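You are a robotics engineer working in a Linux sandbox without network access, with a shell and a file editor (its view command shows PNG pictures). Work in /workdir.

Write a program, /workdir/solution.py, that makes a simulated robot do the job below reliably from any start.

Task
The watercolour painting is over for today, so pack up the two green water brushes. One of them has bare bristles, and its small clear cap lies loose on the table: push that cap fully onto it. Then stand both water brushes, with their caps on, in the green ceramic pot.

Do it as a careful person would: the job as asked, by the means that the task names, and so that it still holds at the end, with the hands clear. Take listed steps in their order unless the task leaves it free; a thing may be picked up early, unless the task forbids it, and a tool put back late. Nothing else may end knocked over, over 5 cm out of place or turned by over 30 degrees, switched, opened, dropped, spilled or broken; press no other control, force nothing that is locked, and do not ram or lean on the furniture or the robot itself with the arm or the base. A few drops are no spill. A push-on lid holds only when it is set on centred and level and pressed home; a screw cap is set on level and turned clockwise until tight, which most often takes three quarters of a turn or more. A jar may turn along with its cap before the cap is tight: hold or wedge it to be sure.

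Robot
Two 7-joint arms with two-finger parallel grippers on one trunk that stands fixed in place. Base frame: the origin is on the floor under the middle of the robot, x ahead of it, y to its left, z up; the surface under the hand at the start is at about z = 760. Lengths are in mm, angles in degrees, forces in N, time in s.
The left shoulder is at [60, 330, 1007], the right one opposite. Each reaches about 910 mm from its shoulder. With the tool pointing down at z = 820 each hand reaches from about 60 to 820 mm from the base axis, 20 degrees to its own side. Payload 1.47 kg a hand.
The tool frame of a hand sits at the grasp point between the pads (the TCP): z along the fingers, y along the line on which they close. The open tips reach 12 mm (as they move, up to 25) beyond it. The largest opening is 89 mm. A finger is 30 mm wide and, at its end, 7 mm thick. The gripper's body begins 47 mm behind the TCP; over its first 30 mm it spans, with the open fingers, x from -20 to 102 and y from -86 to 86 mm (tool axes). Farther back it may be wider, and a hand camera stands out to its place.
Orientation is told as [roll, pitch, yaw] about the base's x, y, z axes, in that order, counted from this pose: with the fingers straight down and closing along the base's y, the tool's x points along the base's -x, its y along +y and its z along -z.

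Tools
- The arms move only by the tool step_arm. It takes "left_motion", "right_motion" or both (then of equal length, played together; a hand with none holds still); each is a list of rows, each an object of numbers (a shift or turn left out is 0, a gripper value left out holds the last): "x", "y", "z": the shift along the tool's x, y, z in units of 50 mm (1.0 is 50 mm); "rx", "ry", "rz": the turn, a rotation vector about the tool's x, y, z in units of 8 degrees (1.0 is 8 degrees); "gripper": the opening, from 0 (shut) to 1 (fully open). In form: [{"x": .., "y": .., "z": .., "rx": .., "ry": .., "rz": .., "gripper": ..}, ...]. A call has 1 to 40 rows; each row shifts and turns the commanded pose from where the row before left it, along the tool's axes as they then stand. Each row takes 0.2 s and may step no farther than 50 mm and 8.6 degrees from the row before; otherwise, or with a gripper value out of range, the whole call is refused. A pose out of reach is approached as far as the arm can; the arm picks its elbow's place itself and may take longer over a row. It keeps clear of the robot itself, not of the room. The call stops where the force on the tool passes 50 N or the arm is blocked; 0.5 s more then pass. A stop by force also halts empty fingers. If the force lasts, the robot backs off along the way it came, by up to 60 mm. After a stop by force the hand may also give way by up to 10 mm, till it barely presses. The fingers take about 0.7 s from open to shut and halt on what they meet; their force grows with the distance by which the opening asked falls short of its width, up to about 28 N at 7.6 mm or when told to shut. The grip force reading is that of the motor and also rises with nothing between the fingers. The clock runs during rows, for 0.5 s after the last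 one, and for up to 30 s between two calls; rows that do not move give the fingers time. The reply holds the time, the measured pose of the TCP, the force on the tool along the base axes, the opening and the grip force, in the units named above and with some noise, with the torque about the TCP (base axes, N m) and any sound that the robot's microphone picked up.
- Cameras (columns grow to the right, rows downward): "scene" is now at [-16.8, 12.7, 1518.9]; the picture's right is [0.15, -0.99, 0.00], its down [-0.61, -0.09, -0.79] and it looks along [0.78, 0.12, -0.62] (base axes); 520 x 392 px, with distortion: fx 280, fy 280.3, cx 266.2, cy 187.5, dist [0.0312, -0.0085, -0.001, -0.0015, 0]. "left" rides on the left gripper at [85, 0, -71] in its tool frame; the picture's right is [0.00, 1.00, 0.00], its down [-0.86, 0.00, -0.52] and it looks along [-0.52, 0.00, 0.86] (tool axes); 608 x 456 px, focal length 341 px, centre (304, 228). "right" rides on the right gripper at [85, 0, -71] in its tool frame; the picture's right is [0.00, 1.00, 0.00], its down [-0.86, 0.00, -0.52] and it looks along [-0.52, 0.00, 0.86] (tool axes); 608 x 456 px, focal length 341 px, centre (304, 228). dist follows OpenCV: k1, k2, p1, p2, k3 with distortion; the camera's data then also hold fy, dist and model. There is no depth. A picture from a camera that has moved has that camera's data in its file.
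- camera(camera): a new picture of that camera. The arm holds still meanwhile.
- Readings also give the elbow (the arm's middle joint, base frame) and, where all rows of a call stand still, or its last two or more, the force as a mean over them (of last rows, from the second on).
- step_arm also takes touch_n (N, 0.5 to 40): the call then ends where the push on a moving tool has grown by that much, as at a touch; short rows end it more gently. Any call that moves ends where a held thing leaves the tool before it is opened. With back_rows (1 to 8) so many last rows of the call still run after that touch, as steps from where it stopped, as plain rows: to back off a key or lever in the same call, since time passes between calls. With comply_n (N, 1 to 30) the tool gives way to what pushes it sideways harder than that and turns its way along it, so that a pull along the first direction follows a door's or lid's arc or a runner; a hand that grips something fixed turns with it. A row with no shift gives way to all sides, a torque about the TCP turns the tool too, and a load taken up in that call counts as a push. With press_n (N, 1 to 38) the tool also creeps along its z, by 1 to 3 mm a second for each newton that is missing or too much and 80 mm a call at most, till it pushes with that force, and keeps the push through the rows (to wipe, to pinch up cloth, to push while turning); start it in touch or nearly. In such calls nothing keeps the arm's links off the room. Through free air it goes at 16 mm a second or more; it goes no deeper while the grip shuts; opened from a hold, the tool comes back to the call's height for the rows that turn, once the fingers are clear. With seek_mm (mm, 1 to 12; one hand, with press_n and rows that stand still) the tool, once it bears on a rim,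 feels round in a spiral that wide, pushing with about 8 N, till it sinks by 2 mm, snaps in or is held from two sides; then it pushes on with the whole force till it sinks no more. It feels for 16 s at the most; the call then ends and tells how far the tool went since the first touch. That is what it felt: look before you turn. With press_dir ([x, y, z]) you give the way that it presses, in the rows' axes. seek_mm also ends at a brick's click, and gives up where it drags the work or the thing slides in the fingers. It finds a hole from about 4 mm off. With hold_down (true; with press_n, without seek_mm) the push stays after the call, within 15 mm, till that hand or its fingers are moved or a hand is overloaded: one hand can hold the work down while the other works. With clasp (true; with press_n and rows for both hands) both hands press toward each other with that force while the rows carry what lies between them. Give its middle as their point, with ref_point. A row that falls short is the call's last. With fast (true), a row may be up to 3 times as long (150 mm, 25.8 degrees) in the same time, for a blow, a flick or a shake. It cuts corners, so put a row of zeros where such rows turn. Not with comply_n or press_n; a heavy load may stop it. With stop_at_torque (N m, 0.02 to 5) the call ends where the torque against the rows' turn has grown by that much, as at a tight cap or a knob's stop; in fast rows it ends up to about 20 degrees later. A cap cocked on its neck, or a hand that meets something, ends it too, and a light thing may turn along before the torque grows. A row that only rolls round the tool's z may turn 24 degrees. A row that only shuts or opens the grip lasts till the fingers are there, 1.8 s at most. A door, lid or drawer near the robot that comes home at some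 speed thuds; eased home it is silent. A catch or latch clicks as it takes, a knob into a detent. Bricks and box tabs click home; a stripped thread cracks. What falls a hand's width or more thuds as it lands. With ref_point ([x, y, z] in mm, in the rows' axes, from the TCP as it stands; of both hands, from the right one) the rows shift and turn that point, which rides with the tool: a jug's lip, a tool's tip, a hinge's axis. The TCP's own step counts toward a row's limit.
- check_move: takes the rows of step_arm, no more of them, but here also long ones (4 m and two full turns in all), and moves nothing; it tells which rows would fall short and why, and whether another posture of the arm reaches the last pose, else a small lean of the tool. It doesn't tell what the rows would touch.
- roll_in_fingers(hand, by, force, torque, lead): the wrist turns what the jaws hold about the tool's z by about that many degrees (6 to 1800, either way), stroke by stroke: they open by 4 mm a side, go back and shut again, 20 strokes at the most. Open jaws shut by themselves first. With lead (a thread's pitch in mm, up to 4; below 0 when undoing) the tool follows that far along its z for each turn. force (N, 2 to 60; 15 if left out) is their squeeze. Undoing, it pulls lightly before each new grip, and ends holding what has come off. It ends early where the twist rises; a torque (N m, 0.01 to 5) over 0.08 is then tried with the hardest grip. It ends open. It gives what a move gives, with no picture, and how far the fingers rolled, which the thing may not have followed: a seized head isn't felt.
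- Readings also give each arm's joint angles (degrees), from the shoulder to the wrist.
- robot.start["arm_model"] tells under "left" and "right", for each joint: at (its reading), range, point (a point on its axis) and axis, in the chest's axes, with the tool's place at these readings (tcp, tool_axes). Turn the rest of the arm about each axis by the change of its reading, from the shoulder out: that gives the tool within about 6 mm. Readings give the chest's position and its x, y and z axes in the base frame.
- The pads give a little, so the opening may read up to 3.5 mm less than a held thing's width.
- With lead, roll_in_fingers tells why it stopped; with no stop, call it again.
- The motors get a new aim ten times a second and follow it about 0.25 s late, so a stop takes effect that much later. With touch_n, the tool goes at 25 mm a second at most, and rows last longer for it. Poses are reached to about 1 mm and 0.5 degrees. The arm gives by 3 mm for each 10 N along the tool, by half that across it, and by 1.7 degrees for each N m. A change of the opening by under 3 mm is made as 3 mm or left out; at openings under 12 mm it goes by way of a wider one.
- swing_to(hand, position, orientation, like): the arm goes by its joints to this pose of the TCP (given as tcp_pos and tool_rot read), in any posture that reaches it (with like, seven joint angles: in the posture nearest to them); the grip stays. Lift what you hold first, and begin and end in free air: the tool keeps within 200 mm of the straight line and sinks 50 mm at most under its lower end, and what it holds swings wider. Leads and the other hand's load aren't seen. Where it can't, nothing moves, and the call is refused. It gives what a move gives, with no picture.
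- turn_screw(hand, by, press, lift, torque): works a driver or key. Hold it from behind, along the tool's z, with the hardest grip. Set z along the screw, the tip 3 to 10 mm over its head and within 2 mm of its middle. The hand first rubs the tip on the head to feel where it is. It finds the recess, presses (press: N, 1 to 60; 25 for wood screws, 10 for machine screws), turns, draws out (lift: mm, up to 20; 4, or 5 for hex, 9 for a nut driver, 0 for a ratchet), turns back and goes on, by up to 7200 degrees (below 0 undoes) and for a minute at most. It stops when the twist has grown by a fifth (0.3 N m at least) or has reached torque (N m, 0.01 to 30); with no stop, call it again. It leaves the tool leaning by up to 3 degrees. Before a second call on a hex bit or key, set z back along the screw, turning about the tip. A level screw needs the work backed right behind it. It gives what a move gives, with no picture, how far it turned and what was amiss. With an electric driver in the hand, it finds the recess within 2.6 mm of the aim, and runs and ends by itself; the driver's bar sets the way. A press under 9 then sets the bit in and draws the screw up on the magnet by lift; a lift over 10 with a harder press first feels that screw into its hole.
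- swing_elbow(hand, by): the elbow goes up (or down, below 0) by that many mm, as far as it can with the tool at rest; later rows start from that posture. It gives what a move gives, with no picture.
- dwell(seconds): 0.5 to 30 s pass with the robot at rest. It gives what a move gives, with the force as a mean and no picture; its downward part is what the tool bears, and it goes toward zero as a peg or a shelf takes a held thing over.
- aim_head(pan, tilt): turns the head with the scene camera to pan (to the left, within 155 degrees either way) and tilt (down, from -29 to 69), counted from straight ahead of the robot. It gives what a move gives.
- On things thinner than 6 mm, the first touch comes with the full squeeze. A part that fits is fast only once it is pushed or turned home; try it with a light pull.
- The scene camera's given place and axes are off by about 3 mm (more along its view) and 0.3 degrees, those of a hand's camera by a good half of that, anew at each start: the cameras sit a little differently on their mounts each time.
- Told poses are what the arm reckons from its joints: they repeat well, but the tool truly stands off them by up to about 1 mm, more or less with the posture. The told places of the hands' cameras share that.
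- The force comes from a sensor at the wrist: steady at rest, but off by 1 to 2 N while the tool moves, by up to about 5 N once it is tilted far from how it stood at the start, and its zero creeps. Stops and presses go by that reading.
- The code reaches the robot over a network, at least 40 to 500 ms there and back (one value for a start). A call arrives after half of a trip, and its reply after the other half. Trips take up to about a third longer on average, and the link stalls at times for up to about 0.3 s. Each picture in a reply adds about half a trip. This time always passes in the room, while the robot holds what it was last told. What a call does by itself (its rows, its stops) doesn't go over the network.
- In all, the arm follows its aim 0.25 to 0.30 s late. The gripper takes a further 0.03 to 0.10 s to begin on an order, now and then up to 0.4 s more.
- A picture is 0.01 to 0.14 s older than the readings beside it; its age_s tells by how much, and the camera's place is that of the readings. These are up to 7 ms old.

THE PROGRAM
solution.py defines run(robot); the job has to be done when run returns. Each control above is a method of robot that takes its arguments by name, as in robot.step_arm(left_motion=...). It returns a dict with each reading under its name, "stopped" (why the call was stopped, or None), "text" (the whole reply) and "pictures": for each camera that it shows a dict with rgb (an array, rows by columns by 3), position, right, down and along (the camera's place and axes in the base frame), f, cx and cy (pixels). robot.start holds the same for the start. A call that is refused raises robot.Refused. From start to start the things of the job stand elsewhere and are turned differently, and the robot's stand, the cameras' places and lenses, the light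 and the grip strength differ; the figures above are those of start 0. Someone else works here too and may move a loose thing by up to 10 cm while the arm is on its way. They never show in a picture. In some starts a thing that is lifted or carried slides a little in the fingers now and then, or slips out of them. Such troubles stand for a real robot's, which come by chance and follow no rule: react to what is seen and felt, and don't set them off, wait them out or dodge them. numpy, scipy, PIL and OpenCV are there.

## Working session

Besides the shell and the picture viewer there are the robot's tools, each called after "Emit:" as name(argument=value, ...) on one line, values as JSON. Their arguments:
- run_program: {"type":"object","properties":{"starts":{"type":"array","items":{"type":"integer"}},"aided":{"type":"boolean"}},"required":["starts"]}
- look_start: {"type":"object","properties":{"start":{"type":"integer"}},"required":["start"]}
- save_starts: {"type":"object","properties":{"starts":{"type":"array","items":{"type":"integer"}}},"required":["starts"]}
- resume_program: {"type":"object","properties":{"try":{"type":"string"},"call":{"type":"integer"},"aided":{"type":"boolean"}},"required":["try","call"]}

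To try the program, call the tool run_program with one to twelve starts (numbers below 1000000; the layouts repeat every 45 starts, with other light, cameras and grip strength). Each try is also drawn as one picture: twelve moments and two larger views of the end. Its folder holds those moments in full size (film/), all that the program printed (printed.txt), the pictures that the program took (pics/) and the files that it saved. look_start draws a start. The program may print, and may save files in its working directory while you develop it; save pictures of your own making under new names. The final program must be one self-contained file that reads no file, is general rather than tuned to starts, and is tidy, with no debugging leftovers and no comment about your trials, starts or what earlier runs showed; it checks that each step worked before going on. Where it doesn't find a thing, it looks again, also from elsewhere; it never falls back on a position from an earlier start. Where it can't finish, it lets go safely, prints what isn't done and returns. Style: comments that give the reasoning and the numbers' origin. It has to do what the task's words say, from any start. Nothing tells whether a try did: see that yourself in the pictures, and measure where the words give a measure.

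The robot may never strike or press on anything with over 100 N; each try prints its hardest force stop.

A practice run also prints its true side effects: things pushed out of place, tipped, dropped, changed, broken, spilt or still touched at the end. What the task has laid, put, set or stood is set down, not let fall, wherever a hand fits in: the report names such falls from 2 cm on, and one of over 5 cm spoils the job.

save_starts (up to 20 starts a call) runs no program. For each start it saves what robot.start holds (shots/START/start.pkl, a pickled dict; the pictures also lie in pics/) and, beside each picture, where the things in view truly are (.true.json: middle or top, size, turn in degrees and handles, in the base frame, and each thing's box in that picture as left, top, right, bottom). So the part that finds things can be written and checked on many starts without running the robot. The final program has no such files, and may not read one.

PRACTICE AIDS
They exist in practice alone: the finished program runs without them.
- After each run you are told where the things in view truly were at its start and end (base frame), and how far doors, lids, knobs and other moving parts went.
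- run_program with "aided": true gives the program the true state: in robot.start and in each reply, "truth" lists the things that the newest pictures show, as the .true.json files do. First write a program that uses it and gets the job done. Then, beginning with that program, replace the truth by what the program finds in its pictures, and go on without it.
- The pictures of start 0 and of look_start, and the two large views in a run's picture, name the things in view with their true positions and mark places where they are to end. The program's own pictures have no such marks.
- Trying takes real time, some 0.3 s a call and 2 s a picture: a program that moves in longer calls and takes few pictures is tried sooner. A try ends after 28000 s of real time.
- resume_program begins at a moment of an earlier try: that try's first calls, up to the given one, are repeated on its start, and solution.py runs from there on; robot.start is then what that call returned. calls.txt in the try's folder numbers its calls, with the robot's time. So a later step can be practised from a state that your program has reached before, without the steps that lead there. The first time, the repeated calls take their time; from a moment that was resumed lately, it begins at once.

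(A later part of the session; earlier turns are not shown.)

```bash
cd /workdir && cat src/30_things.py
```

```text
# ------------------------------------------------------------------- things

# Sizes measured in close pictures. Along a brush, s counts from its tail:
# mint barrel, brown collar with two beige bands, spigot, black nib, bristles.
BRUSH_OUTLINE = np.array([(0, 4.3), (55, 8.2), (72, 9.2), (80, 8.2), (84, 6.5), (115, 6.5), (117, 4.8),
                          (123, 4.8), (124, 3.5), (130, 2.7), (131, 2.0), (141, 2.0), (148, 0.4)]).T
BARREL_END, BANDS, SEAT, BRUSH_LENGTH = 93.0, (99.0, 109.0), 116.0, 148.0
CAP_OUTLINE = np.array([(0, 6.5), (38, 4.5)]).T
CAP_LENGTH, RING_RADIUS = 38.0, 5.8  # a frosted ring lines its mouth
POT_INNER, POT_OUTER, POT_FLOOR, POT_RIM = 37.0, 41.5, TABLE + 7, TABLE + 100


def lying_brush(tail, direction):
    """It rests on its tail and its belly, so the tip points 3 degrees up."""
    return Rod(np.r_[tail[:2], TABLE + 4.4], unit(heading(direction) + 0.052 * Z))


def lying_cap(mouth, direction):
    return Rod(np.r_[mouth[:2], TABLE + 6.5], unit(heading(direction) - 0.052 * Z))


def mint(colours):
    """Green over red: about 50 on a barrel, 25 on the pot, below 0 on wood."""
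    red, green, blue = np.moveaxis(colours, -1, 0)
    return green - red - np.maximum(blue - green, 0)


def around(view, rods, s, aside, toward=0.0):
    """Points at s along each of many rods, aside of its axis and toward the camera."""
    s, aside, toward = (k.reshape(1, -1, 1) for k in np.broadcast_arrays(s, aside, toward))
    start, way = (np.reshape(k, (-1, 1, 3)) for k in rods)
    across = unit(np.cross(way, view.eye - start))
    return start + s * way + aside * across + toward * np.cross(across, way)


def probe(view, rods, *where):
    return view.colours(around(view, rods, *where))


def across_outline(view, rods, outline, s, gap):
    """Colour just inside the outline less colour just outside it, on both sides."""
    sides, radius = np.array([[-1], [1]]), np.interp(s, *outline)
    return probe(view, rods, s, sides * (radius - gap)) - probe(view, rods, s, sides * (radius + gap))


def half_round(view, rods, s, radius, degrees=(-35, -12, 12, 35)):
    """Colours on the near side of the rods, once across at each s."""
    angles = np.radians(degrees)[:, None]
    colours = probe(view, rods, s, radius * np.sin(angles), radius * np.cos(angles))
    return colours.reshape(len(colours), len(angles), -1, 3)


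def brush_likeness(view, rods, gap):
    """0.6 to 0.9 where the rods lie on a brush in full view, up to 0.45 on green paint, 0.2 elsewhere."""
    barrel = mint(across_outline(view, rods, BRUSH_OUTLINE, np.arange(4, 92, 5), gap + 0.6))
    head = across_outline(view, rods, BRUSH_OUTLINE, np.r_[95:115:3, 119, 121, 126, 128, 135, 139], gap)
    ends = mint(half_round(view, rods, BARREL_END + np.outer([-1, 1], [gap, 2.5, 4.5]).ravel(), 6.5)).mean(1)
    tail = mint(probe(view, rods, [1 + gap, -1 - gap], 0))
    band = half_round(view, rods, np.add.outer([0, -3.2, 3.2], BANDS).ravel(), 6.5).mean((1, 3))
    return (0.27 * np.tanh(barrel / 40).mean(1)
            + 0.20 * np.tanh(np.linalg.norm(head, axis=-1) / 90).mean(1)
            + 0.25 * np.tanh((ends[:, :3] - ends[:, 3:]) / 50).mean(1)
            + 0.08 * np.tanh((tail[:, 0] - tail[:, 1]) / 50)
            + 0.20 * np.tanh((band[:, :2] - np.maximum(band[:, 2:4], band[:, 4:])) / 50).mean(1))


def ring_likeness(view, rods, gap):
    """Near 1 where a thin pale line runs all round the mouths of the rods."""
    angles = np.radians(np.arange(7.5, 360, 15))
    points = around(view, rods, 0.0, RING_RADIUS * np.sin(angles), RING_RADIUS * np.cos(angles))
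    lines = view.lines(max(0.8, 0.6 / view.pixel(points[0, 0])))
    return np.tanh(sample(lines, view.project(points)) / 8).mean(1)


def cap_likeness(view, rods, gap):
    """About 0.6 where the rods lie on a loose cap, under 0.45 elsewhere; weighted to part the two best."""
    lines = view.lines(max(0.8, 0.6 / view.pixel(np.reshape(rods.start, (-1, 3))[0])))

    def line(*where):
        return sample(lines, view.project(around(view, rods, *where)))

    angles = np.radians(np.arange(-82.5, 90, 15))
    aside, toward = RING_RADIUS * np.sin(angles), RING_RADIUS * np.cos(angles)
    s, sides = np.arange(5, 37, 2.5), np.array([[-1], [1]])
    wall = np.interp(s, *CAP_OUTLINE) - 0.55
    walls = np.tanh(-line(s, sides * wall) / 4).mean(1)
    step = probe(view, rods, s, sides * (wall - gap)) - probe(view, rods, s, sides * (wall + gap + 1))
    tip = s > 21
    glints = line(s[tip], wall[tip] * np.linspace(-0.6, 0.6, 5)[:, None], 0.6 * wall[tip]).reshape(len(step), 5, -1)
    return (0.22 * np.tanh(line(0, aside, toward) / 8).mean(1)  # the pale ring
            + 0.05 * np.tanh(np.abs(line(0, aside, -toward)) / 8).mean(1)  # its underside
            + 0.07 * walls + 0.23 * np.abs(walls)  # mostly darker than the table, on dark wood paler
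            + 0.12 * np.tanh(-step[..., 0] / 12).mean(1)  # less red than the table
            + 0.06 * np.tanh((step[..., 2] - step[..., 0]) / 8).mean(1)  # and greyer
            + 0.08 * np.tanh(glints.max(1) / 8).mean(1)
            + 0.08 * np.tanh(-line(2.7, [-6, 6]) / 8).mean(1)  # dark notches behind the ring
            - 0.09 * np.tanh(np.abs(line([[-7], [-10], [45], [48]], [-4, 0, 4])) / 6).mean(1))  # nothing beyond its ends


def fit_rod(likeness, views, guess, pivot, shifts=(), swings=(), first=1500):
    """The rod near the guess that looks most like the thing in these pictures, and its score.

    The rod's point at s = pivot may move by up to each of the shifts,
    and its direction may change by up to each of the swings.
    """
    basis = np.array([np.r_[k, 0, 0, 0] for k in shifts] + [np.r_[0, 0, 0, k] for k in swings])
    gaps = [max(0.7, 1.3 * view.pixel(guess.at(pivot))) for view in views]

    def rods(trials):
        change = trials @ basis
        way = unit(guess.way + change[..., 3:])
        return Rod(guess.at(pivot) + change[..., :3] - pivot * way, way)

    def score(trials):
        return np.mean([likeness(view, rods(trials), gap) for view, gap in zip(views, gaps)], 0)

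    best, value = best_fit(score, np.ones(len(basis)), first)
    return rods(best), value


def fit_lying(likeness, views, guess, pivot, shift, swing):
    side = np.cross(Z, guess.way)
    return fit_rod(likeness, views, guess, pivot, (shift * X, shift * Y), (swing * side,))


def find_brushes(view):
    """Brushes that lie on the table, each with its score: long mint blobs that fit the model."""
    red, green, blue = np.moveaxis(view.soft + 8, -1, 0)
    mask = (green > 1.2 * red) & (green > 0.97 * blue) & (green < 1.4 * blue) & (green > 45)
    mask = cv2.morphologyEx(mask.astype(np.uint8), cv2.MORPH_CLOSE, np.ones((3, 3)))
    count, labels, stats, _ = cv2.connectedComponentsWithStats(mask)
    found = []
    for label in np.flatnonzero(stats[1:, cv2.CC_STAT_AREA] > 200) + 1:
        points = view.onto_level(np.argwhere(labels == label)[:, ::-1], TABLE + 8)
        middle = points.mean(0)
        _, spread, directions = np.linalg.svd(points - middle, full_matrices=False)
        length, width = spread[:2] * np.sqrt(12 / len(points))  # of a bar with this spread
        if 55 < length < 115 and 9 < width < 30:
            # The barrel's centroid lies 51 mm from the tail; either end may be the tail.
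            guesses = [lying_brush(middle - 51 * way, bearing(way)) for way in (directions[0], -directions[0])]
            rod, score = max((fit_lying(brush_likeness, [view], g, 51, 12, 0.1) for g in guesses), key=lambda f: f[1])
            if score > 0.53:
                found.append((rod, score))
    return found


def fit_cap(pair, middle, way):
    """The cap that fits best near this middle, and its score: lying either way round, or on either end."""
    lying = [fit_lying(cap_likeness, pair, lying_cap(middle - CAP_LENGTH / 2 * end, bearing(end)), CAP_LENGTH / 2, 7, 0.2)
             for end in (way, -way)]
    # On end, only its ring shows; but then all of it, and to both cameras at just that height.
    on_end = [fit_rod(ring_likeness, pair, Rod(np.r_[middle[:2], z], end), 0, (22 * X, 22 * Y), first=5000)
              for z, end in ((TABLE + 1, Z), (TABLE + CAP_LENGTH, -Z))]
    return max(lying + [fit for fit in on_end if fit[1] > 0.9], key=lambda fit: fit[1])


def find_caps(pair, brushes):
    """Places where a loose cap may lie, each with a score: 0.75 to 1.5 for a cap, under 0.7 else.

    Clear plastic shows too little in one picture to be told from paint and drawings. So the
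    places to try are cap-sized patches where two pictures disagree, with quiet table round them.
    """
    grid = table_grid(*pair)
    free = np.all([view.shows(grid) for view in pair] + [rod.distance(grid + 6 * Z, 155) > 13 for rod in brushes], 0)
    differ, solid, free = (cv2.resize((k * free).astype(np.float32), None, fx=0.5, fy=0.5, interpolation=cv2.INTER_AREA)
                           for k in (*mismatch(*pair, grid), 1))
    grid = grid[::2, ::2]
    offsets = grid[:35, :35] - grid[17, 17]

    def mean(image, where, least):
        total, share = (cv2.filter2D(k, -1, where / where.sum(), borderType=cv2.BORDER_CONSTANT) for k in (image, free))
        return total / np.maximum(share, least)

    ways, scores = heading(np.arange(0, 180, 15.0)), []
    for way in ways:
        along, across = np.abs(offsets @ way), np.abs(offsets @ np.cross(Z, way))
        body, margin, border = ((along < a) & (across < b) for a, b in ((20, 7), (25, 11), (32, 17)))
        scores.append(mean(differ - 2 * solid, body, 0.75) - 1.5 * mean(differ, border & ~margin, 0.5))
    best, found = np.max(scores, 0), []
    for _ in range(4):
        row, column = np.unravel_index(np.argmax(best), best.shape)
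        if best[row, column] < 0.15:
            break
        rod, likeness = fit_cap(pair, grid[row, column], ways[np.argmax(scores, 0)[row, column]])
        if all(brush.distance(rod.at(CAP_LENGTH / 2), 155) > 8 for brush in brushes):
            found.append((rod, float(best[row, column]) + likeness))
        cv2.circle(best, (int(column), int(row)), 12, 0, -1)
    return found


def wears_cap(view, rod):
    """Whether a brush is pale at its seat, where a cap's ring sits.

    Counted in the blue channel from the brown of the collar (0) to the beige
    of its bands (1), a ring gives 0.9 or more and a bare seat 0.5 or less.
    """
    s = np.arange(95, 118.6, 0.5)
    # The darkest of the probes across, so that glints and the background don't count.
    blue = half_round(view, rod, s, 6.3, (-25, -12, 0, 12, 25))[0, ..., 2].min(0)
    brown, beige = blue[s < 113].min(), blue[s < 112].max()
    return (blue[s > 114].max() - brown) / max(beige - brown, 10) > 0.8


def pot_likeness(view, centres, gap):
    """Mean over the rim: a green ring, paler than the inside and unlike what lies beyond."""
    round_ = heading(np.arange(0, 360, 10.0))
    middle = (POT_INNER + POT_OUTER) / 2
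    inner, rim, outer = (view.colours(centres[:, None] + r * round_)
                         for r in (POT_INNER - gap - 1, middle, POT_OUTER + gap + 1))
    greenish = np.clip(mint(rim) / (rim[..., 1] + 10) / 0.12, -1, 1)
    paler = np.tanh((rim - inner).mean(-1) / 25)
    unlike = np.tanh(np.linalg.norm(rim - outer, axis=-1) / 50)
    return (np.minimum(greenish, paler) * 0.7 + np.minimum(greenish, unlike) * 0.3).mean(1)


def find_pot(view, near=None):
    """Middle of the pot's rim and its score, from the whole picture or within 130 mm of a point."""
    if near is None:
        pixels = np.mgrid[10:view.rgb.shape[1]:3, 10:view.rgb.shape[0]:3].reshape(2, -1).T
        centres = view.onto_level(pixels, POT_RIM)
    else:
        centres = near + np.mgrid[-130:131:3, -130:131:3, 0:1].reshape(3, -1).T
    # Only places with green on most of the rim need the full test.
    rim = view.colours(centres[:, None] + 39 * heading(np.arange(0, 360, 45.0)))
    centres = centres[np.argsort(-np.clip(mint(rim), 0, 10).sum(1))[:2500]]
    gap = view.pixel(centres[0])
    rough = centres[np.argmax(pot_likeness(view, centres, gap))]
    shift, score = best_fit(lambda t: pot_likeness(view, rough + t @ [X, Y], gap), [4, 4], 200)
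    return rough + shift @ [X, Y], score


def find_standing(pair, pot):
    """Brushes that stand in the pot on their tails, from two pictures taken above it."""
    def rods(trials):
        """From where they stand on the floor and where they cross the plane of the rim."""
        foot = np.r_[pot[:2], POT_FLOOR + 3] + trials[..., :2] @ [X, Y]
        return Rod(foot, unit(pot + trials[..., 2:] @ [X, Y] - foot))

    def score(trials):
        in_wall = np.linalg.norm(trials.reshape(-1, 2, 2), axis=-1).max(1) > POT_INNER - 2
        return np.mean([brush_likeness(view, rods(trials), 1.3 * view.pixel(pot)) for view in pair], 0) - in_wall

    found = []
    while len(found) < 2:
        best, value = best_fit(score, [POT_INNER - 2] * 4, 16000)
        if value < 0.23:  # an empty pot scores about 0.14, a half hidden brush over 0.3
            break
        found.append(rods(best))
        pair = [view.without(found[-1], BRUSH_OUTLINE) for view in pair]
    return found


@dataclass(frozen=True, eq=False)
class Kind:
    """What the job needs to know of a cap, a bare brush or a capped one."""
    name: str
    outline: np.ndarray
    lying: object  # its rod when it lies on the table
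    likeness: object
    least: float  # the likeness from which a close picture is taken to show it
    holds: tuple  # places s for the middle of the pads; the first is the one to work with
    facing: int  # 1 if the hand's camera is then on the side of growing s
    lean: float  # degrees that the working grip may lean along the thing
    roll: float  # and round it

    @property
    def length(self):
        return self.outline[0, -1]

    def radius(self, s):
        """The greatest under pads that are centred at s."""
        return np.interp(s + np.linspace(-15, 15, 7), *self.outline).max()


# The cap is held with its mouth 1 mm inside the pads' edge, so that its widest part bears
# and nothing stands in the brush's way. The bare brush is held on its belly, where the push
# wedges it tighter. A capped brush is held by its cap, the only part that stays above
# the pot's rim. Each time the camera is on the side where the work is.
CAP = Kind("cap", CAP_OUTLINE, lying_cap, cap_likeness, 0.33, (14, 10, 6, 2, 19, 24, 29), -1, 0, 0)
BARE = Kind("bare brush", BRUSH_OUTLINE, lying_brush, brush_likeness, 0.48, (66, 52, 38, 100), 1, 8, 7)
CAPPED = Kind("capped brush", np.c_[BRUSH_OUTLINE[:, :5], CAP_OUTLINE + [[SEAT], [0]]],
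              lying_brush, brush_likeness, 0.48, (128, 100, 66, 52, 38), -1, 16, 14)


@dataclass(eq=False)
class Thing:
    kind: Kind
    rod: Rod  # in the base frame; in the tool's while it is held
    seen_closely: bool = False

    def middle(self):
        return self.rod.at(self.kind.length / 2)

    def surface(self):
        s = np.arange(0, self.kind.length + 1, 3.0)
        frame = axes(self.rod.way, np.cross(self.rod.way, [1, 2, 3]))
        ring = heading(np.arange(0, 360, 45.0))[:, :2] @ frame[:, 1:].T
        return (self.rod.at(s)[:, None] + np.interp(s, *self.kind.outline)[:, None, None] * ring).reshape(-1, 3)
```

```bash
cd /workdir && cat src/40_hands.py src/45_scene.py
```

```text
# -------------------------------------------------------------------- hands

PAD_HALF, PAD_THICK, PAD_TIP = 15.0, 7.0, 25.0  # half width; thickness; reach of nearly shut tips
WIDE_OPEN = 89.0


def hand_boxes(opening):
    """One half of a gripper as boxes (x, x, y, y, z, z) in the tool frame; the pad comes first."""
    w = opening / 2
    return np.array([(-PAD_HALF, PAD_HALF, w, w + PAD_THICK, -13, PAD_TIP),
                     (-8, 8, w, w + 13, -17, 18),  # the pad's backing
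                     (-8, 8, w, w + 38, -32, -13), (-8, 8, 0, 66 + w / 2, -60, -30),  # links
                     (-20, 30, 0, 52, -160, -47), (-55, -20, 0, 15, -120, -80),  # body
                     (30, 80, 0, 10, -125, -85), (76, 104, 0, 15, -97, -63),  # camera on its stalk
                     (-45, 45, 0, 45, -330, -120)]).reshape(-1, 3, 2)  # wrist


def box_corners(boxes):
    corners = np.array([corner for box in boxes for corner in itertools.product(*box)])
    return np.vstack([corners, corners * [1, -1, 1]])


def clearance(pose, opening, points, limit=60.0):
    """Least distance from the gripper to the points, up to the limit."""
    local = pose.to_tool(points)
    local[:, 1] = np.abs(local[:, 1])
    local = local[np.all((local > np.array([-55, 0, -330]) - limit) & (local < np.array([104, 90, 25]) + limit), 1)]
    low, high = np.moveaxis(hand_boxes(opening), -1, 0)
    gaps = np.maximum(np.maximum(low - local[:, None], local[:, None] - high), 0)
    return float(np.sqrt((gaps ** 2).sum(-1).min(initial=limit ** 2)))


def lowest(pose, opening):
    return float(pose.to_base(box_corners(hand_boxes(opening)))[:, 2].min())


def between(a, b, step=45.0):
    """Poses on the straight way from a to b, within the limits of a row (50 mm, 8.6 degrees)."""
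    twist = rotation_vector(a.R.T @ b.R)
    count = max(1, int(np.ceil(max(np.linalg.norm(b.p - a.p) / step, np.linalg.norm(twist) / 8))))
    return [Pose(a.p + k * (b.p - a.p), a.R @ Rotation.from_rotvec(k * twist, degrees=True).as_matrix())
            for k in np.arange(1, count + 1) / count]


def through(poses, step=45.0):
    return [pose for a, b in zip(poses, poses[1:]) for pose in between(a, b, step)]


def rows_along(poses):
    """The rows of step_arm that lead from the first of the poses through the others."""
    return [dict(zip(("x", "y", "z", "rx", "ry", "rz"),
                     map(float, np.r_[a.to_tool(b.p) / 50, rotation_vector(a.R.T @ b.R) / 8])))
            for a, b in zip(poses, poses[1:])]


def viewpoint(point, direction, slant, distance):
    """Tool pose whose camera sees the point from that direction, slant degrees off the vertical.

    The line of sight lies 18 degrees off the tool's z, which puts the point
    in the middle of the part of the picture that the fingers leave free.
    """
    side = heading(direction)
    R = turn(np.cross(side, Z), 18 - slant) @ axes(side, -Z)
    return Pose(point - R @ (EYE + distance * turn(Y, -18) @ Z), R)


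class Rig:
    """The robot with its latest readings."""

    def __init__(self, robot):
        self.robot = robot
        self.state = dict(robot.start)
        self.arms = {hand: Arm(robot.start, hand) for hand in HANDS}
        self.mounts = {hand: np.zeros(3) for hand in HANDS}

    def call(self, tool, **arguments):
        try:
            reply = getattr(self.robot, tool)(**arguments)
        except self.robot.Refused as refusal:
            raise Trouble(f"{tool} was refused: {refusal}") from None
        self.state.update(reply)
        return reply

    def read(self, hand, name):
        return np.array(self.state[f"{hand}_{name}"], float)

    def pose(self, hand):
        R = Rotation.from_euler("xyz", self.read(hand, "tool_rot"), degrees=True).as_matrix()
        return Pose(self.read(hand, "tcp_pos"), R @ TOOL_DOWN)

    def width(self, hand):
        return float(self.read(hand, "gripper_width"))

    def mean_force(self, hand):
        self.call("dwell", seconds=0.5)
        return self.read(hand, "wrist_force")

    def look(self, hand):
        return View(self.call("camera", camera=hand)["pictures"][hand], self.mounts[hand])

    def grip(self, hand, opening):
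        self.call("step_arm", **{hand + "_motion": [{"gripper": opening / WIDE_OPEN}]})
        return self.width(hand)

    def move(self, hand, *goals, step=45.0, **options):
        """Straight through the goals; tells why it was stopped, if it was."""
        now = self.pose(hand)
        # A last row that stands still lets the arm settle before it is read.
        rows = rows_along([now] + through([now, *goals], step)) + [{}]
        for first in range(0, len(rows), 40):
            stopped = self.call("step_arm", **{hand + "_motion": rows[first:first + 40]}, **options)["stopped"]
            if stopped:
                return stopped
        return None

    def is_at(self, hand, goal, within):
        """Within so many millimetres, and as many degrees."""
        now = self.pose(hand)
        return max(np.linalg.norm(now.p - goal.p), np.linalg.norm(rotation_vector(now.R.T @ goal.R))) < within

    def settle(self, hand, *goals, within=0.8):
        """Go through the goals, and make good what the arm falls short of the last."""
        for way in (goals, goals[-1:], goals[-1:]):
            stopped = self.move(hand, *way)
            if stopped:
                raise Trouble(f"the {hand} arm was stopped: {stopped}")
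            if self.is_at(hand, goals[-1], within):
                return
        if not self.is_at(hand, goals[-1], 3 * within):
            raise Trouble(f"the {hand} arm did not get where it should")

    def swing(self, hand, goal, joints):
        angles = Rotation.from_matrix(goal.R @ TOOL_DOWN).as_euler("xyz", degrees=True)
        self.call("swing_to", hand=hand, position=goal.p.tolist(), orientation=angles.tolist(), like=joints.tolist())


# -------------------------------------------------------------------- scene

def thinned(points, step):
    return np.unique(np.round(points / step), axis=0) * step


class Scene:
    """What has been seen on the table."""

    def __init__(self):
        self.clutter = np.zeros((0, 3))  # points on things that are not the job's
        self.felt = np.zeros((0, 3))  # points where a finger met something unseen
        self.not_caps = np.zeros((0, 3))  # places that looked a little like the cap, but not from close by
        self.wood = np.zeros((0, 3))  # points of bare table
        self.pot = None  # the middle of its rim
        self.lying = []
        self.standing = []

    def absorb(self, pair, closely):
        """Take in two pictures from side by side."""
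        points = relief(*pair)
        level = np.abs(points[:, 2] - TABLE) < 5
        red, _, blue = pair[0].colours(points[::4, None])[:, 0].T
        self.wood = thinned(np.vstack([self.wood, points[::4][level[::4] & (red > 1.08 * blue)]]), 10)
        # Under 7 mm a height can't be told from noise. What is seen from above
        # is taken to be solid down to the table.
        columns = np.vstack([thinned(points, 3) - down * Z for down in range(0, 200, 18)])
        self.clutter = thinned(np.vstack([self.clutter, columns[columns[:, 2] > TABLE + 7]]), 3)

        pot, score = max(map(find_pot, pair), key=lambda found: found[1])
        if score > 0.6:
            self.pot = pot
        found = sorted(((*brush, view) for view in pair for brush in find_brushes(view)), key=lambda f: f[1])
        for rod, _, view in found:
            self.note_brush(rod, view, closely)
        self.forget_own()

    def note_brush(self, rod, view, closely):
        """A brush replaces the one known at its place, or else the one that was seen longest ago."""
        at_rim = view.onto_level(view.project(rod.at(50)), POT_RIM)
        if self.pot is not None and np.linalg.norm(at_rim - self.pot) < POT_OUTER:
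            return  # it is seen through the pot's mouth
        same = [b for b in self.brushes() if b.rod.distance(rod.at([20, 80]), BRUSH_LENGTH).max() < 12]
        whole = view.shows(rod.at([0, 125])).all()
        if same and (not whole or same[0].seen_closely and not closely):
            return
        kind = CAPPED if wears_cap(view, rod) else BARE
        self.lying = [t for t in self.lying if t not in same] + [Thing(kind, rod, closely and whole)]
        if len(self.brushes()) + len(self.standing) > 2:
            self.lying.remove(self.brushes()[0])

    def note_cap(self, pair, doubtful_too):
        """The likeliest cap in two close pictures becomes the known one."""
        rod, score = max(find_caps(pair, [b.rod for b in self.brushes()]), key=lambda f: f[1], default=(None, 0))
        doubtful = score > 0.5 and rod.distance(self.not_caps, CAP_LENGTH).min(initial=99) > 15
        if score > 0.8 or doubtful and (doubtful_too or score > 0.7):
            self.lying = self.brushes() + [Thing(CAP, rod, True)]
            self.forget_own()

    def forget_own(self):
        """The job's own things are known by their shapes, and leave no clutter behind when they go."""
        keep = np.ones(len(self.clutter), bool)
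        flat = self.clutter * [1, 1, 0]
        for thing in self.lying:
            shadow = Rod(thing.rod.start * [1, 1, 0], thing.rod.way * [1, 1, 0])
            keep &= shadow.distance(flat, thing.kind.length + 6) > 15
        if self.pot is not None:
            keep &= np.linalg.norm(flat - self.pot * [1, 1, 0], axis=1) > POT_OUTER + 25
        self.clutter = self.clutter[keep]

    def near_edge(self):
        """The x at which the table begins; the few points before it are mismatches."""
        return float(np.percentile(self.wood[:, 0], 2))

    def brushes(self):
        return [thing for thing in self.lying if thing.kind is not CAP]

    def cap(self):
        return next((thing for thing in self.lying if thing.kind is CAP), None)

    def bare_brush(self):
        return next((thing for thing in self.lying if thing.kind is BARE), None)

    def points(self, near, reach, but=None):
        """All obstacles within that reach of a place."""
        parts = [self.clutter, self.felt] + [t.surface() for t in self.lying + self.standing if t is not but]
        if self.pot is not None:
            rim = np.vstack([r * heading(np.arange(0, 360, 8.0)) for r in (POT_INNER, POT_OUTER)])
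            parts += [self.pot + rim - down * Z for down in range(0, 100, 10)]
        points = np.vstack(parts)
        return points[np.linalg.norm((points - near)[:, :2], axis=1) < reach]


def room(pose, opening, load, points):
    """Least distance from a gripper and what it holds to the points and to the table."""
    gaps = [clearance(pose, opening, points), lowest(pose, opening) - TABLE]
    if load:
        rod = load.rod.in_base(pose)
        gaps += [rod.distance(points, load.kind.length).min(initial=99) - 8,
                 rod.at([0, load.kind.length])[:, 2].min() - 8 - TABLE]
    return min(gaps)


def first_reachable(arm, options, other=None, tries=150):
    """Of (cost, poses, ...) options the one with the least cost and strain together, or None."""
    best, least = None, np.inf
    for option in sorted(options, key=lambda option: option[0])[:tries]:
        if option[0] >= least:
            break
        strain = arm.posture(option[1], other)[0]
        if strain < 3 and option[0] + strain < least:
            best, least = option, option[0] + strain
    return best
```

```bash
cd /workdir && cat src/50_job.py
```

```text
# ---------------------------------------------------------------------- job

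HIGH, CLOSE = 420, 270  # heights of the camera over the table: for the overview, and to tell clear plastic

Grasp = namedtuple("Grasp", "cost poses opening proper hand")


def cap_in_fingers(s):
    """A cap that lies square in the fingers, 8 mm in from their tips, with the pads' middle at s."""
    return Thing(CAP, Rod(np.array([s, 0, PAD_TIP - 8]), -X))


@dataclass
class Line:
    """The common axis of brush and cap while they are pushed together."""
    brush_hand: str
    cap_hand: str
    way: np.ndarray
    poses: dict  # a pose on the line for each hand
    unloaded: np.ndarray  # what the cap's hand reads when nothing pushes on it
    snapped: bool = False


class Job:
    def __init__(self, robot):
        self.rig = Rig(robot)
        self.scene = Scene()
        self.held = {hand: None for hand in HANDS}
        self.last_seen = {}  # where a thing went missing, by kind: the search begins there
        self.surveyed = False
        self.cap_in_doubt = False  # it has been slipped on, but not been found to hold

    # -- getting about

    def obstacles(self, hand, near, reach=400, but=None):
        """Points of all that this hand must keep clear of: the scene, the other hand and its load."""
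        other, load = self.rig.pose(OTHER[hand]), self.held[OTHER[hand]]
        boxes = np.linspace(*np.moveaxis(hand_boxes(self.rig.width(OTHER[hand])), -1, 0), 4, axis=-1)
        own = [box_corners(boxes)] + ([load.surface()] if load else [])
        return np.vstack([self.scene.points(near, reach, but), other.to_base(np.vstack(own))])

    def travel(self, hand, goal, *later, beside=False):
        """Take a hand to the goal, no higher than it must, in a posture that suits the later poses too.

        The other hand first makes way, unless the two are to work beside each other.
        """
        rig, arm = self.rig, self.rig.arms[hand]
        joints = arm.posture([goal, *later])[1]
        if joints is None:
            raise Trouble(f"the {hand} arm can't reach {goal.p.round()}")
        now = rig.pose(hand)
        straight = Rod(now.p * [1, 1, 0], unit((goal.p - now.p) * [1, 1, 0] + 1e-6 * X))
        length = np.linalg.norm((goal.p - now.p)[:2])
        if not beside:
            # Each gripper, with its camera and wrist, reaches about 150 mm round its grasp point.
            self.make_way(OTHER[hand], lambda pose: straight.distance(pose.p * [1, 1, 0], length) > 310)
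        # The wrist can't turn on for ever: going by the tool's axes halfway
        # between the two postures takes it the way round that its joints allow.
        postures = np.linspace(rig.read(hand, "joint angles"), joints, 3)
        halfway = arm.forward(postures[1])[0].R
        points = self.obstacles(hand, (now.p + goal.p) / 2, length / 2 + 330)

        def way(height):
            up, over = (pose.shifted(max(0, height - pose.p[2]) * Z) for pose in (now, goal))
            # Higher up, the arm reaches less far.
            return list(map(arm.drawn_in, [up, Pose((up.p + over.p) / 2, halfway), over], postures))

        def free(poses):
            return min(room(pose, rig.width(hand), self.held[hand], points) for pose in poses)

        heights = range(int(min(now.p[2], goal.p[2])), 1180, 35)
        height = next((h for h in heights if free(way(h)[:1] + through(way(h), 25)) > 24), None)
        poses = way(height or 1100)
        answer = rig.call("check_move", **{hand + "_motion": rows_along([now, *poses, goal])})
        if "fall short" in answer["text"]:
            # A swing may sink 50 mm and swings wide, so it is made well above everything.
            up, _, over = way(max(height or 1100, 1030))
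            rig.move(hand, up)
            over_joints = arm.solve(over, joints)
            rig.swing(hand, *((goal, joints) if over_joints is None else (over, over_joints)))
            poses = []
        rig.settle(hand, *poses, goal, within=2.5)

    def make_way(self, hand, clear):
        """An empty hand parks; a laden one goes no farther than it must, and stays low and over the table."""
        now, load = self.rig.pose(hand), self.held[hand]
        if clear(now):
            return
        options = []
        if load:
            points = self.scene.points(now.p, 900)
            for ahead, aside, up in itertools.product((0, -80, -160, 80), range(40, 601, 40), (0, 50, 100)):
                pose = now.shifted([ahead, aside * SIDE[hand], up])
                if (clear(pose) and pose.p[0] > self.scene.near_edge() + 120
                        and room(pose, self.rig.width(hand), load, points) > 25):
                    options.append(((abs(ahead) + aside + 2 * up) / 100, [pose]))
        best = first_reachable(self.rig.arms[hand], options)
        if best:
            self.travel(hand, *best[1], beside=True)
        else:
            self.park(hand)

    def park(self, hand):
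        """Out to its own side, where the other arm never comes."""
        waiting = Pose(np.array([450, 560 * SIDE[hand], 990.0]), axes(X, -Z))
        if np.linalg.norm(self.rig.pose(hand).p - waiting.p) > 40:
            self.travel(hand, waiting, beside=True)

    @staticmethod
    def hand_for(point):
        return "left" if point[1] > 0 else "right"

    # -- looking

    def pair_over(self, point, height):
        """Two pictures straight down on a place, 90 mm apart across the grain of the table."""
        free = [hand for hand in HANDS if not self.held[hand]]
        hand = self.hand_for(point) if len(free) == 2 else free[0]
        place = np.r_[point[:2], TABLE]
        points, options = self.scene.points(place, 400), []
        # Far out, the camera keeps nearer to the robot and looks ahead; over tall things it keeps higher.
        for slant, higher in itertools.product((0, -12, -24, 12), (0, 50, 100)):
            poses = [viewpoint(place + aside * Y, 0, slant, height + higher) for aside in (45, -45)]
            if min(room(pose, WIDE_OPEN, None, points) for pose in poses) > 25:
                options.append((abs(slant) / 5 + higher / 10, poses))
        poses = first_reachable(self.rig.arms[hand], options)
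        if poses is None:
            return None
        if self.rig.width(hand) < WIDE_OPEN - 3:
            self.travel(hand, poses[1][0])
            self.rig.grip(hand, WIDE_OPEN)
        views = []
        for pose in sorted(poses[1], key=lambda pose: np.linalg.norm(pose.p - self.rig.pose(hand).p)):
            self.travel(hand, pose)
            views.append(self.rig.look(hand))
        return views

    @staticmethod
    def stations(first, height):
        """Places from which to see all the table within reach, nearest to the first one first."""
        steps = np.mgrid[-4:5, -4:5, 0:1].reshape(3, -1).T * [0.52 * height, 1.08 * height, 0]
        places = first + steps[np.argsort(np.linalg.norm(steps, axis=1), kind="stable")]
        return [first] + [p for p in places[1:] if 300 < p[0] < 860 and abs(p[1]) < 560]

    def survey(self):
        """Map the table from high up; the same pictures show how the cameras are mounted."""
        for hand in HANDS:
            pairs = [self.pair_over(np.array([x, 230 * SIDE[hand]]), HIGH) for x in (370, 580, 790)]
            views = [view for pair in filter(None, pairs) for view in pair]
            self.rig.mounts[hand] = mount_error(views)
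            for view in views:
                view.eye = view.tool.to_base(EYE + self.rig.mounts[hand])
            for pair in filter(None, pairs):
                self.scene.absorb(pair, closely=False)
        self.surveyed = True

    def inspect(self, point, height=CLOSE, doubtful_too=False):
        """Look at a place again; from close by, for the cap as well if it may be lying about."""
        pair = self.pair_over(point, height)
        if pair:
            self.scene.absorb(pair, closely=height == CLOSE)
            if height == CLOSE and self.scene.bare_brush():
                self.scene.note_cap(pair, doubtful_too)

    def search(self, what, found, height):
        """Go over the table twice; the second time from the places in between, and less choosily."""
        first = self.last_seen.get(what, np.array([580, 0, TABLE]))
        for again in (False, True):
            for place in self.stations(first + again * height * np.array([-0.2, 0.4, 0]), height):
                self.inspect(place, height, again)
                if found():
                    return
        raise Missing(f"the {what} is nowhere to be seen")

    def lose(self, thing, place):
        self.last_seen["cap" if thing.kind is CAP else "brush"] = place
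        if thing in self.scene.lying:
            self.scene.lying.remove(thing)

    # -- taking and laying down

    def plan_grasp(self, hand, thing):
        """The working grip if there is room and reach for it, else any that lets the thing be moved, or None."""
        kind, rod = thing.kind, thing.rod
        points = self.scene.points(thing.middle(), 260, but=thing)
        core = rod.at(np.arange(2, kind.length - 1))
        options = []
        for s, facing, lean, roll in itertools.product(kind.holds, (1, -1), range(-40, 41, 8), range(-14, 15, 7)):
            x = unit(rod.way * [1, 1, 0]) * facing
            R = turn(x, roll) @ turn(np.cross(x, Z), lean) @ axes(x, -Z)
            opening = 2 * kind.radius(s) + 7
            # The fingers pass the rod until their lowest corner meets the table.
            corner = (box_corners(hand_boxes(opening)[:1]) @ R.T)[:, 2].min()
            pose = Pose(rod.at(s) - (TABLE - corner - rod.at(s)[2]) / -R[2, 2] * R[:, 2], R)
            # A leaning pad has only a corner down: the rod must cross it there, well in from the edges.
            across, _, depth = pose.to_tool(core).T
            if not np.any((np.abs(across) < PAD_HALF - 3) & (depth < PAD_TIP - 4)):
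                continue
            proper = (s == kind.holds[0] and facing == kind.facing
                      and abs(lean) <= kind.lean and abs(roll) <= kind.roll)
            poses = [pose.shifted(-70 * R[:, 2]), pose]
            # Sight and aim together err by up to 2.5 mm; more room than that is only a comfort.
            gap = min(clearance(p, opening, points, 12) for p in between(*poses, 35))
            eye = poses[0].to_base(EYE)
            hidden = Rod(eye, unit(rod.at(s) - eye)).distance(points, 140).min(initial=99) < 8
            cost = (abs(lean) / 16 + abs(roll) / 10 + abs(s - kind.holds[0]) / kind.length * 2 + 3 * (not proper)
                    + (12 - gap) / 5 + 3 * max(0, 3 - gap) + 5 * hidden)
            options.append(Grasp(cost, poses, opening, proper, hand))
        return first_reachable(self.rig.arms[hand], options)

    def sight(self, hand, thing):
        """Make sure, from right above, that a thing still lies there, and just where."""
        view = self.rig.look(hand)
        kind, was = thing.kind, thing.middle()
        thing.rod, score = fit_lying(kind.likeness, [view], thing.rod, kind.length / 3, 7, 0.18)
        if score < kind.least:
            if kind is CAP:
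                self.scene.not_caps = np.vstack([self.scene.not_caps, was])
            self.lose(thing, was)
            raise Trouble(f"the {kind.name} is not at {was[:2].round()}")

    def take(self, thing, grasp):
        rig, hand = self.rig, grasp.hand
        self.travel(hand, *grasp.poses)
        rig.grip(hand, grasp.opening)
        for back in (30, 16):
            # The grasp follows the thing as closer pictures place it better.
            held = thing.rod.in_tool(grasp.poses[1])
            self.sight(hand, thing)
            goal = pose_for(held, thing.rod, grasp.poses[1].R[:, 2])
            grasp.poses[1] = goal
            rig.settle(hand, goal.shifted(-back * goal.R[:, 2]))
        early = self.feel_down(hand, goal, goal.R[:, 2])
        if early > 4:
            # Something unseen is under a finger: remember it, so that the next grasp differs.
            tips = rig.pose(hand).to_base([(0, side * (grasp.opening / 2 + 7), PAD_TIP) for side in (1, -1)])
            self.scene.felt = np.vstack([self.scene.felt, tips])
            rig.move(hand, goal.shifted(-50 * goal.R[:, 2]))
            self.lose(thing, thing.middle())
            raise Trouble(f"a finger met something {early:.0f} mm above the table")
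        rig.move(hand, rig.pose(hand).shifted(0.6 * Z))
        rig.grip(hand, 0)
        if abs(rig.width(hand) - 2 * thing.kind.radius(-held.start @ held.way)) > 4:
            rig.grip(hand, grasp.opening)
            rig.move(hand, goal.shifted(-50 * goal.R[:, 2]))
            self.lose(thing, thing.middle())
            raise Trouble(f"the fingers missed the {thing.kind.name}")
        self.scene.lying.remove(thing)
        self.held[hand] = Thing(thing.kind, thing.rod.in_tool(rig.pose(hand)))
        rig.settle(hand, rig.pose(hand).shifted(45 * Z), within=2.5)
        self.check_hold(hand)

    def feel_down(self, hand, goal, way):
        """Creep on until a touch, at most 6 mm past the goal; tells how far before the goal that came."""
        for _ in range(2):  # the force is noisy on the move, so an early touch must come twice
            self.rig.move(hand, goal.shifted(6 * way), step=5, touch_n=3)
            early = (goal.p - self.rig.pose(hand).p) @ way
            if early < 2:
                break
        return early

    def check_hold(self, hand, *other_views):
        """See how a thing now lies in the fingers, for it may have slid; gives the hand's picture."""
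        thing = self.held[hand]
        if self.rig.width(hand) < 5:
            raise Trouble(f"the {thing.kind.name} has slipped out")
        view = self.rig.look(hand)
        views = [v.within(view.tool) for v in (view, *other_views)]
        if thing.kind is CAP:
            rod, score = fit_rod(ring_likeness, views, thing.rod, 0, (14 * X, 2 * Y), (0.25 * Z,))
        else:
            pivot = -thing.rod.start @ thing.rod.way
            rod, score = fit_rod(brush_likeness, views, thing.rod, pivot,
                                 (16 * thing.rod.way, 1.5 * Y, 6 * Z), (0.04 * Y, 0.25 * Z), first=6000)
            # One camera hardly tells depth and pitch, so they stay as known unless that is clearly the worse fit.
            slid, slid_score = fit_rod(brush_likeness, views[:1], thing.rod, pivot, (16 * thing.rod.way, Y), (0.03 * Y,))
            if not other_views and slid_score > score - 0.12:
                rod = slid
        if score < (0.4 if thing.kind is CAP else 0.3):
            raise Trouble(f"the {thing.kind.name} can't be made out in the fingers")
        thing.rod = rod
        return view

    def lay_down(self, hand, taker):
        """Lay what a hand holds on the nearest bare wood where the taker's working grip has ample room."""
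        rig, thing = self.rig, self.held[hand]
        kind, now = thing.kind, rig.pose(hand)
        points, wood = self.scene.points(now.p, 900), cKDTree(self.scene.wood[:, :2])
        nearest = max(370, int(self.scene.near_edge()) + 130)  # a cap that slips rolls up to 70 mm
        options = []
        for x, y, swing in itertools.product(range(nearest, 701, 30), range(30, 421, 30), (0, 45, 90, 135)):
            # With its camera on the inner or far side the hand is nearest to its next pose.
            camera_side = heading((swing - 90) * SIDE[taker])
            grip = np.array([x, y * SIDE[taker], TABLE])
            way = camera_side * kind.facing
            rod = kind.lying(grip - kind.holds[0] * way, bearing(way))
            if wood.query(rod.at(np.linspace(-25, kind.length + 25, 9))[:, :2])[0].max() > 15:
                continue
            if rod.distance(points, kind.length).min(initial=99) < 35:
                continue
            poses = [pose_for(thing.rod, rod, -Z), Pose(grip + PAD_TIP * Z, axes(camera_side, -Z))]
            near = points[np.linalg.norm(points - grip, axis=1) < 250]
            if min(clearance(pose, 30, near, 25) for pose in poses) < 25:
                continue
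            turned = np.linalg.norm(rotation_vector(now.R.T @ poses[0].R))
            options.append((np.linalg.norm(grip - now.p) / 80 + turned / 120, [poses[0].shifted(40 * Z), poses[0]], rod))
        best = first_reachable(rig.arms[hand], options)
        if best is None:
            raise Trouble(f"there is no room to lay the {kind.name} down")
        _, (above, goal), rod = best
        self.travel(hand, above, goal)
        self.feel_down(hand, goal.shifted(-4 * Z), -Z)
        self.let_go(hand)
        self.scene.lying.append(Thing(kind, rod))
        rig.move(hand, rig.pose(hand).shifted(60 * Z))

    def let_go(self, hand):
        self.held[hand] = None
        self.rig.grip(hand, self.rig.width(hand) + 10)

    def tip_over(self, cap):
        """A cap that has landed on end is nudged over with the flat of the shut fingers, toward open table."""
        hand, foot = self.hand_for(cap.middle()), np.r_[cap.middle()[:2], TABLE]
        points = self.scene.points(foot, 250, but=cap)
        options = []
        for way, facing in itertools.product(heading(np.arange(0, 360, 30.0)), (1, -1)):
            # The tips meet it 24 mm up, well above its middle.
            poses = [Pose(foot + ahead * way + (PAD_TIP + up) * Z, axes(facing * np.cross(Z, way), -Z))
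                     for ahead, up in ((-32, 70), (-32, 24), (6, 24))]
            gap = min(Rod(foot, way).distance(points, 70).min(initial=40), *(clearance(p, 0, points) for p in poses))
            options.append(((40 - gap) / 8 + 1 - way[0], poses))
        best = first_reachable(self.rig.arms[hand], options)
        self.lose(cap, foot)
        if best is None:
            raise Trouble("the cap stands on end and out of reach")
        self.travel(hand, *best[1])
        self.rig.grip(hand, 0)
        self.rig.move(hand, *best[1][1:], step=8, touch_n=5)
        self.rig.move(hand, self.rig.pose(hand).shifted(60 * Z))

    def take_properly(self, work):
        """Take each (hand, thing) in its working grip, if there is room and reach for that.

        If not, one thing is only moved to a better place, and the answer is False.
        """
        grasps = [self.plan_grasp(hand, thing) for hand, thing in work]
        for (hand, thing), grasp in zip(work, grasps):
            if not (grasp and grasp.proper):
                grasp = grasp or self.plan_grasp(OTHER[hand], thing)
                if grasp is None:
                    self.lose(thing, thing.middle())
                    raise Trouble(f"neither hand finds a way to take the {thing.kind.name}")
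                self.take(thing, grasp)
                self.lay_down(grasp.hand, hand)
                return False
        for (_, thing), grasp in zip(work, grasps):
            self.take(thing, grasp)
        return True
```

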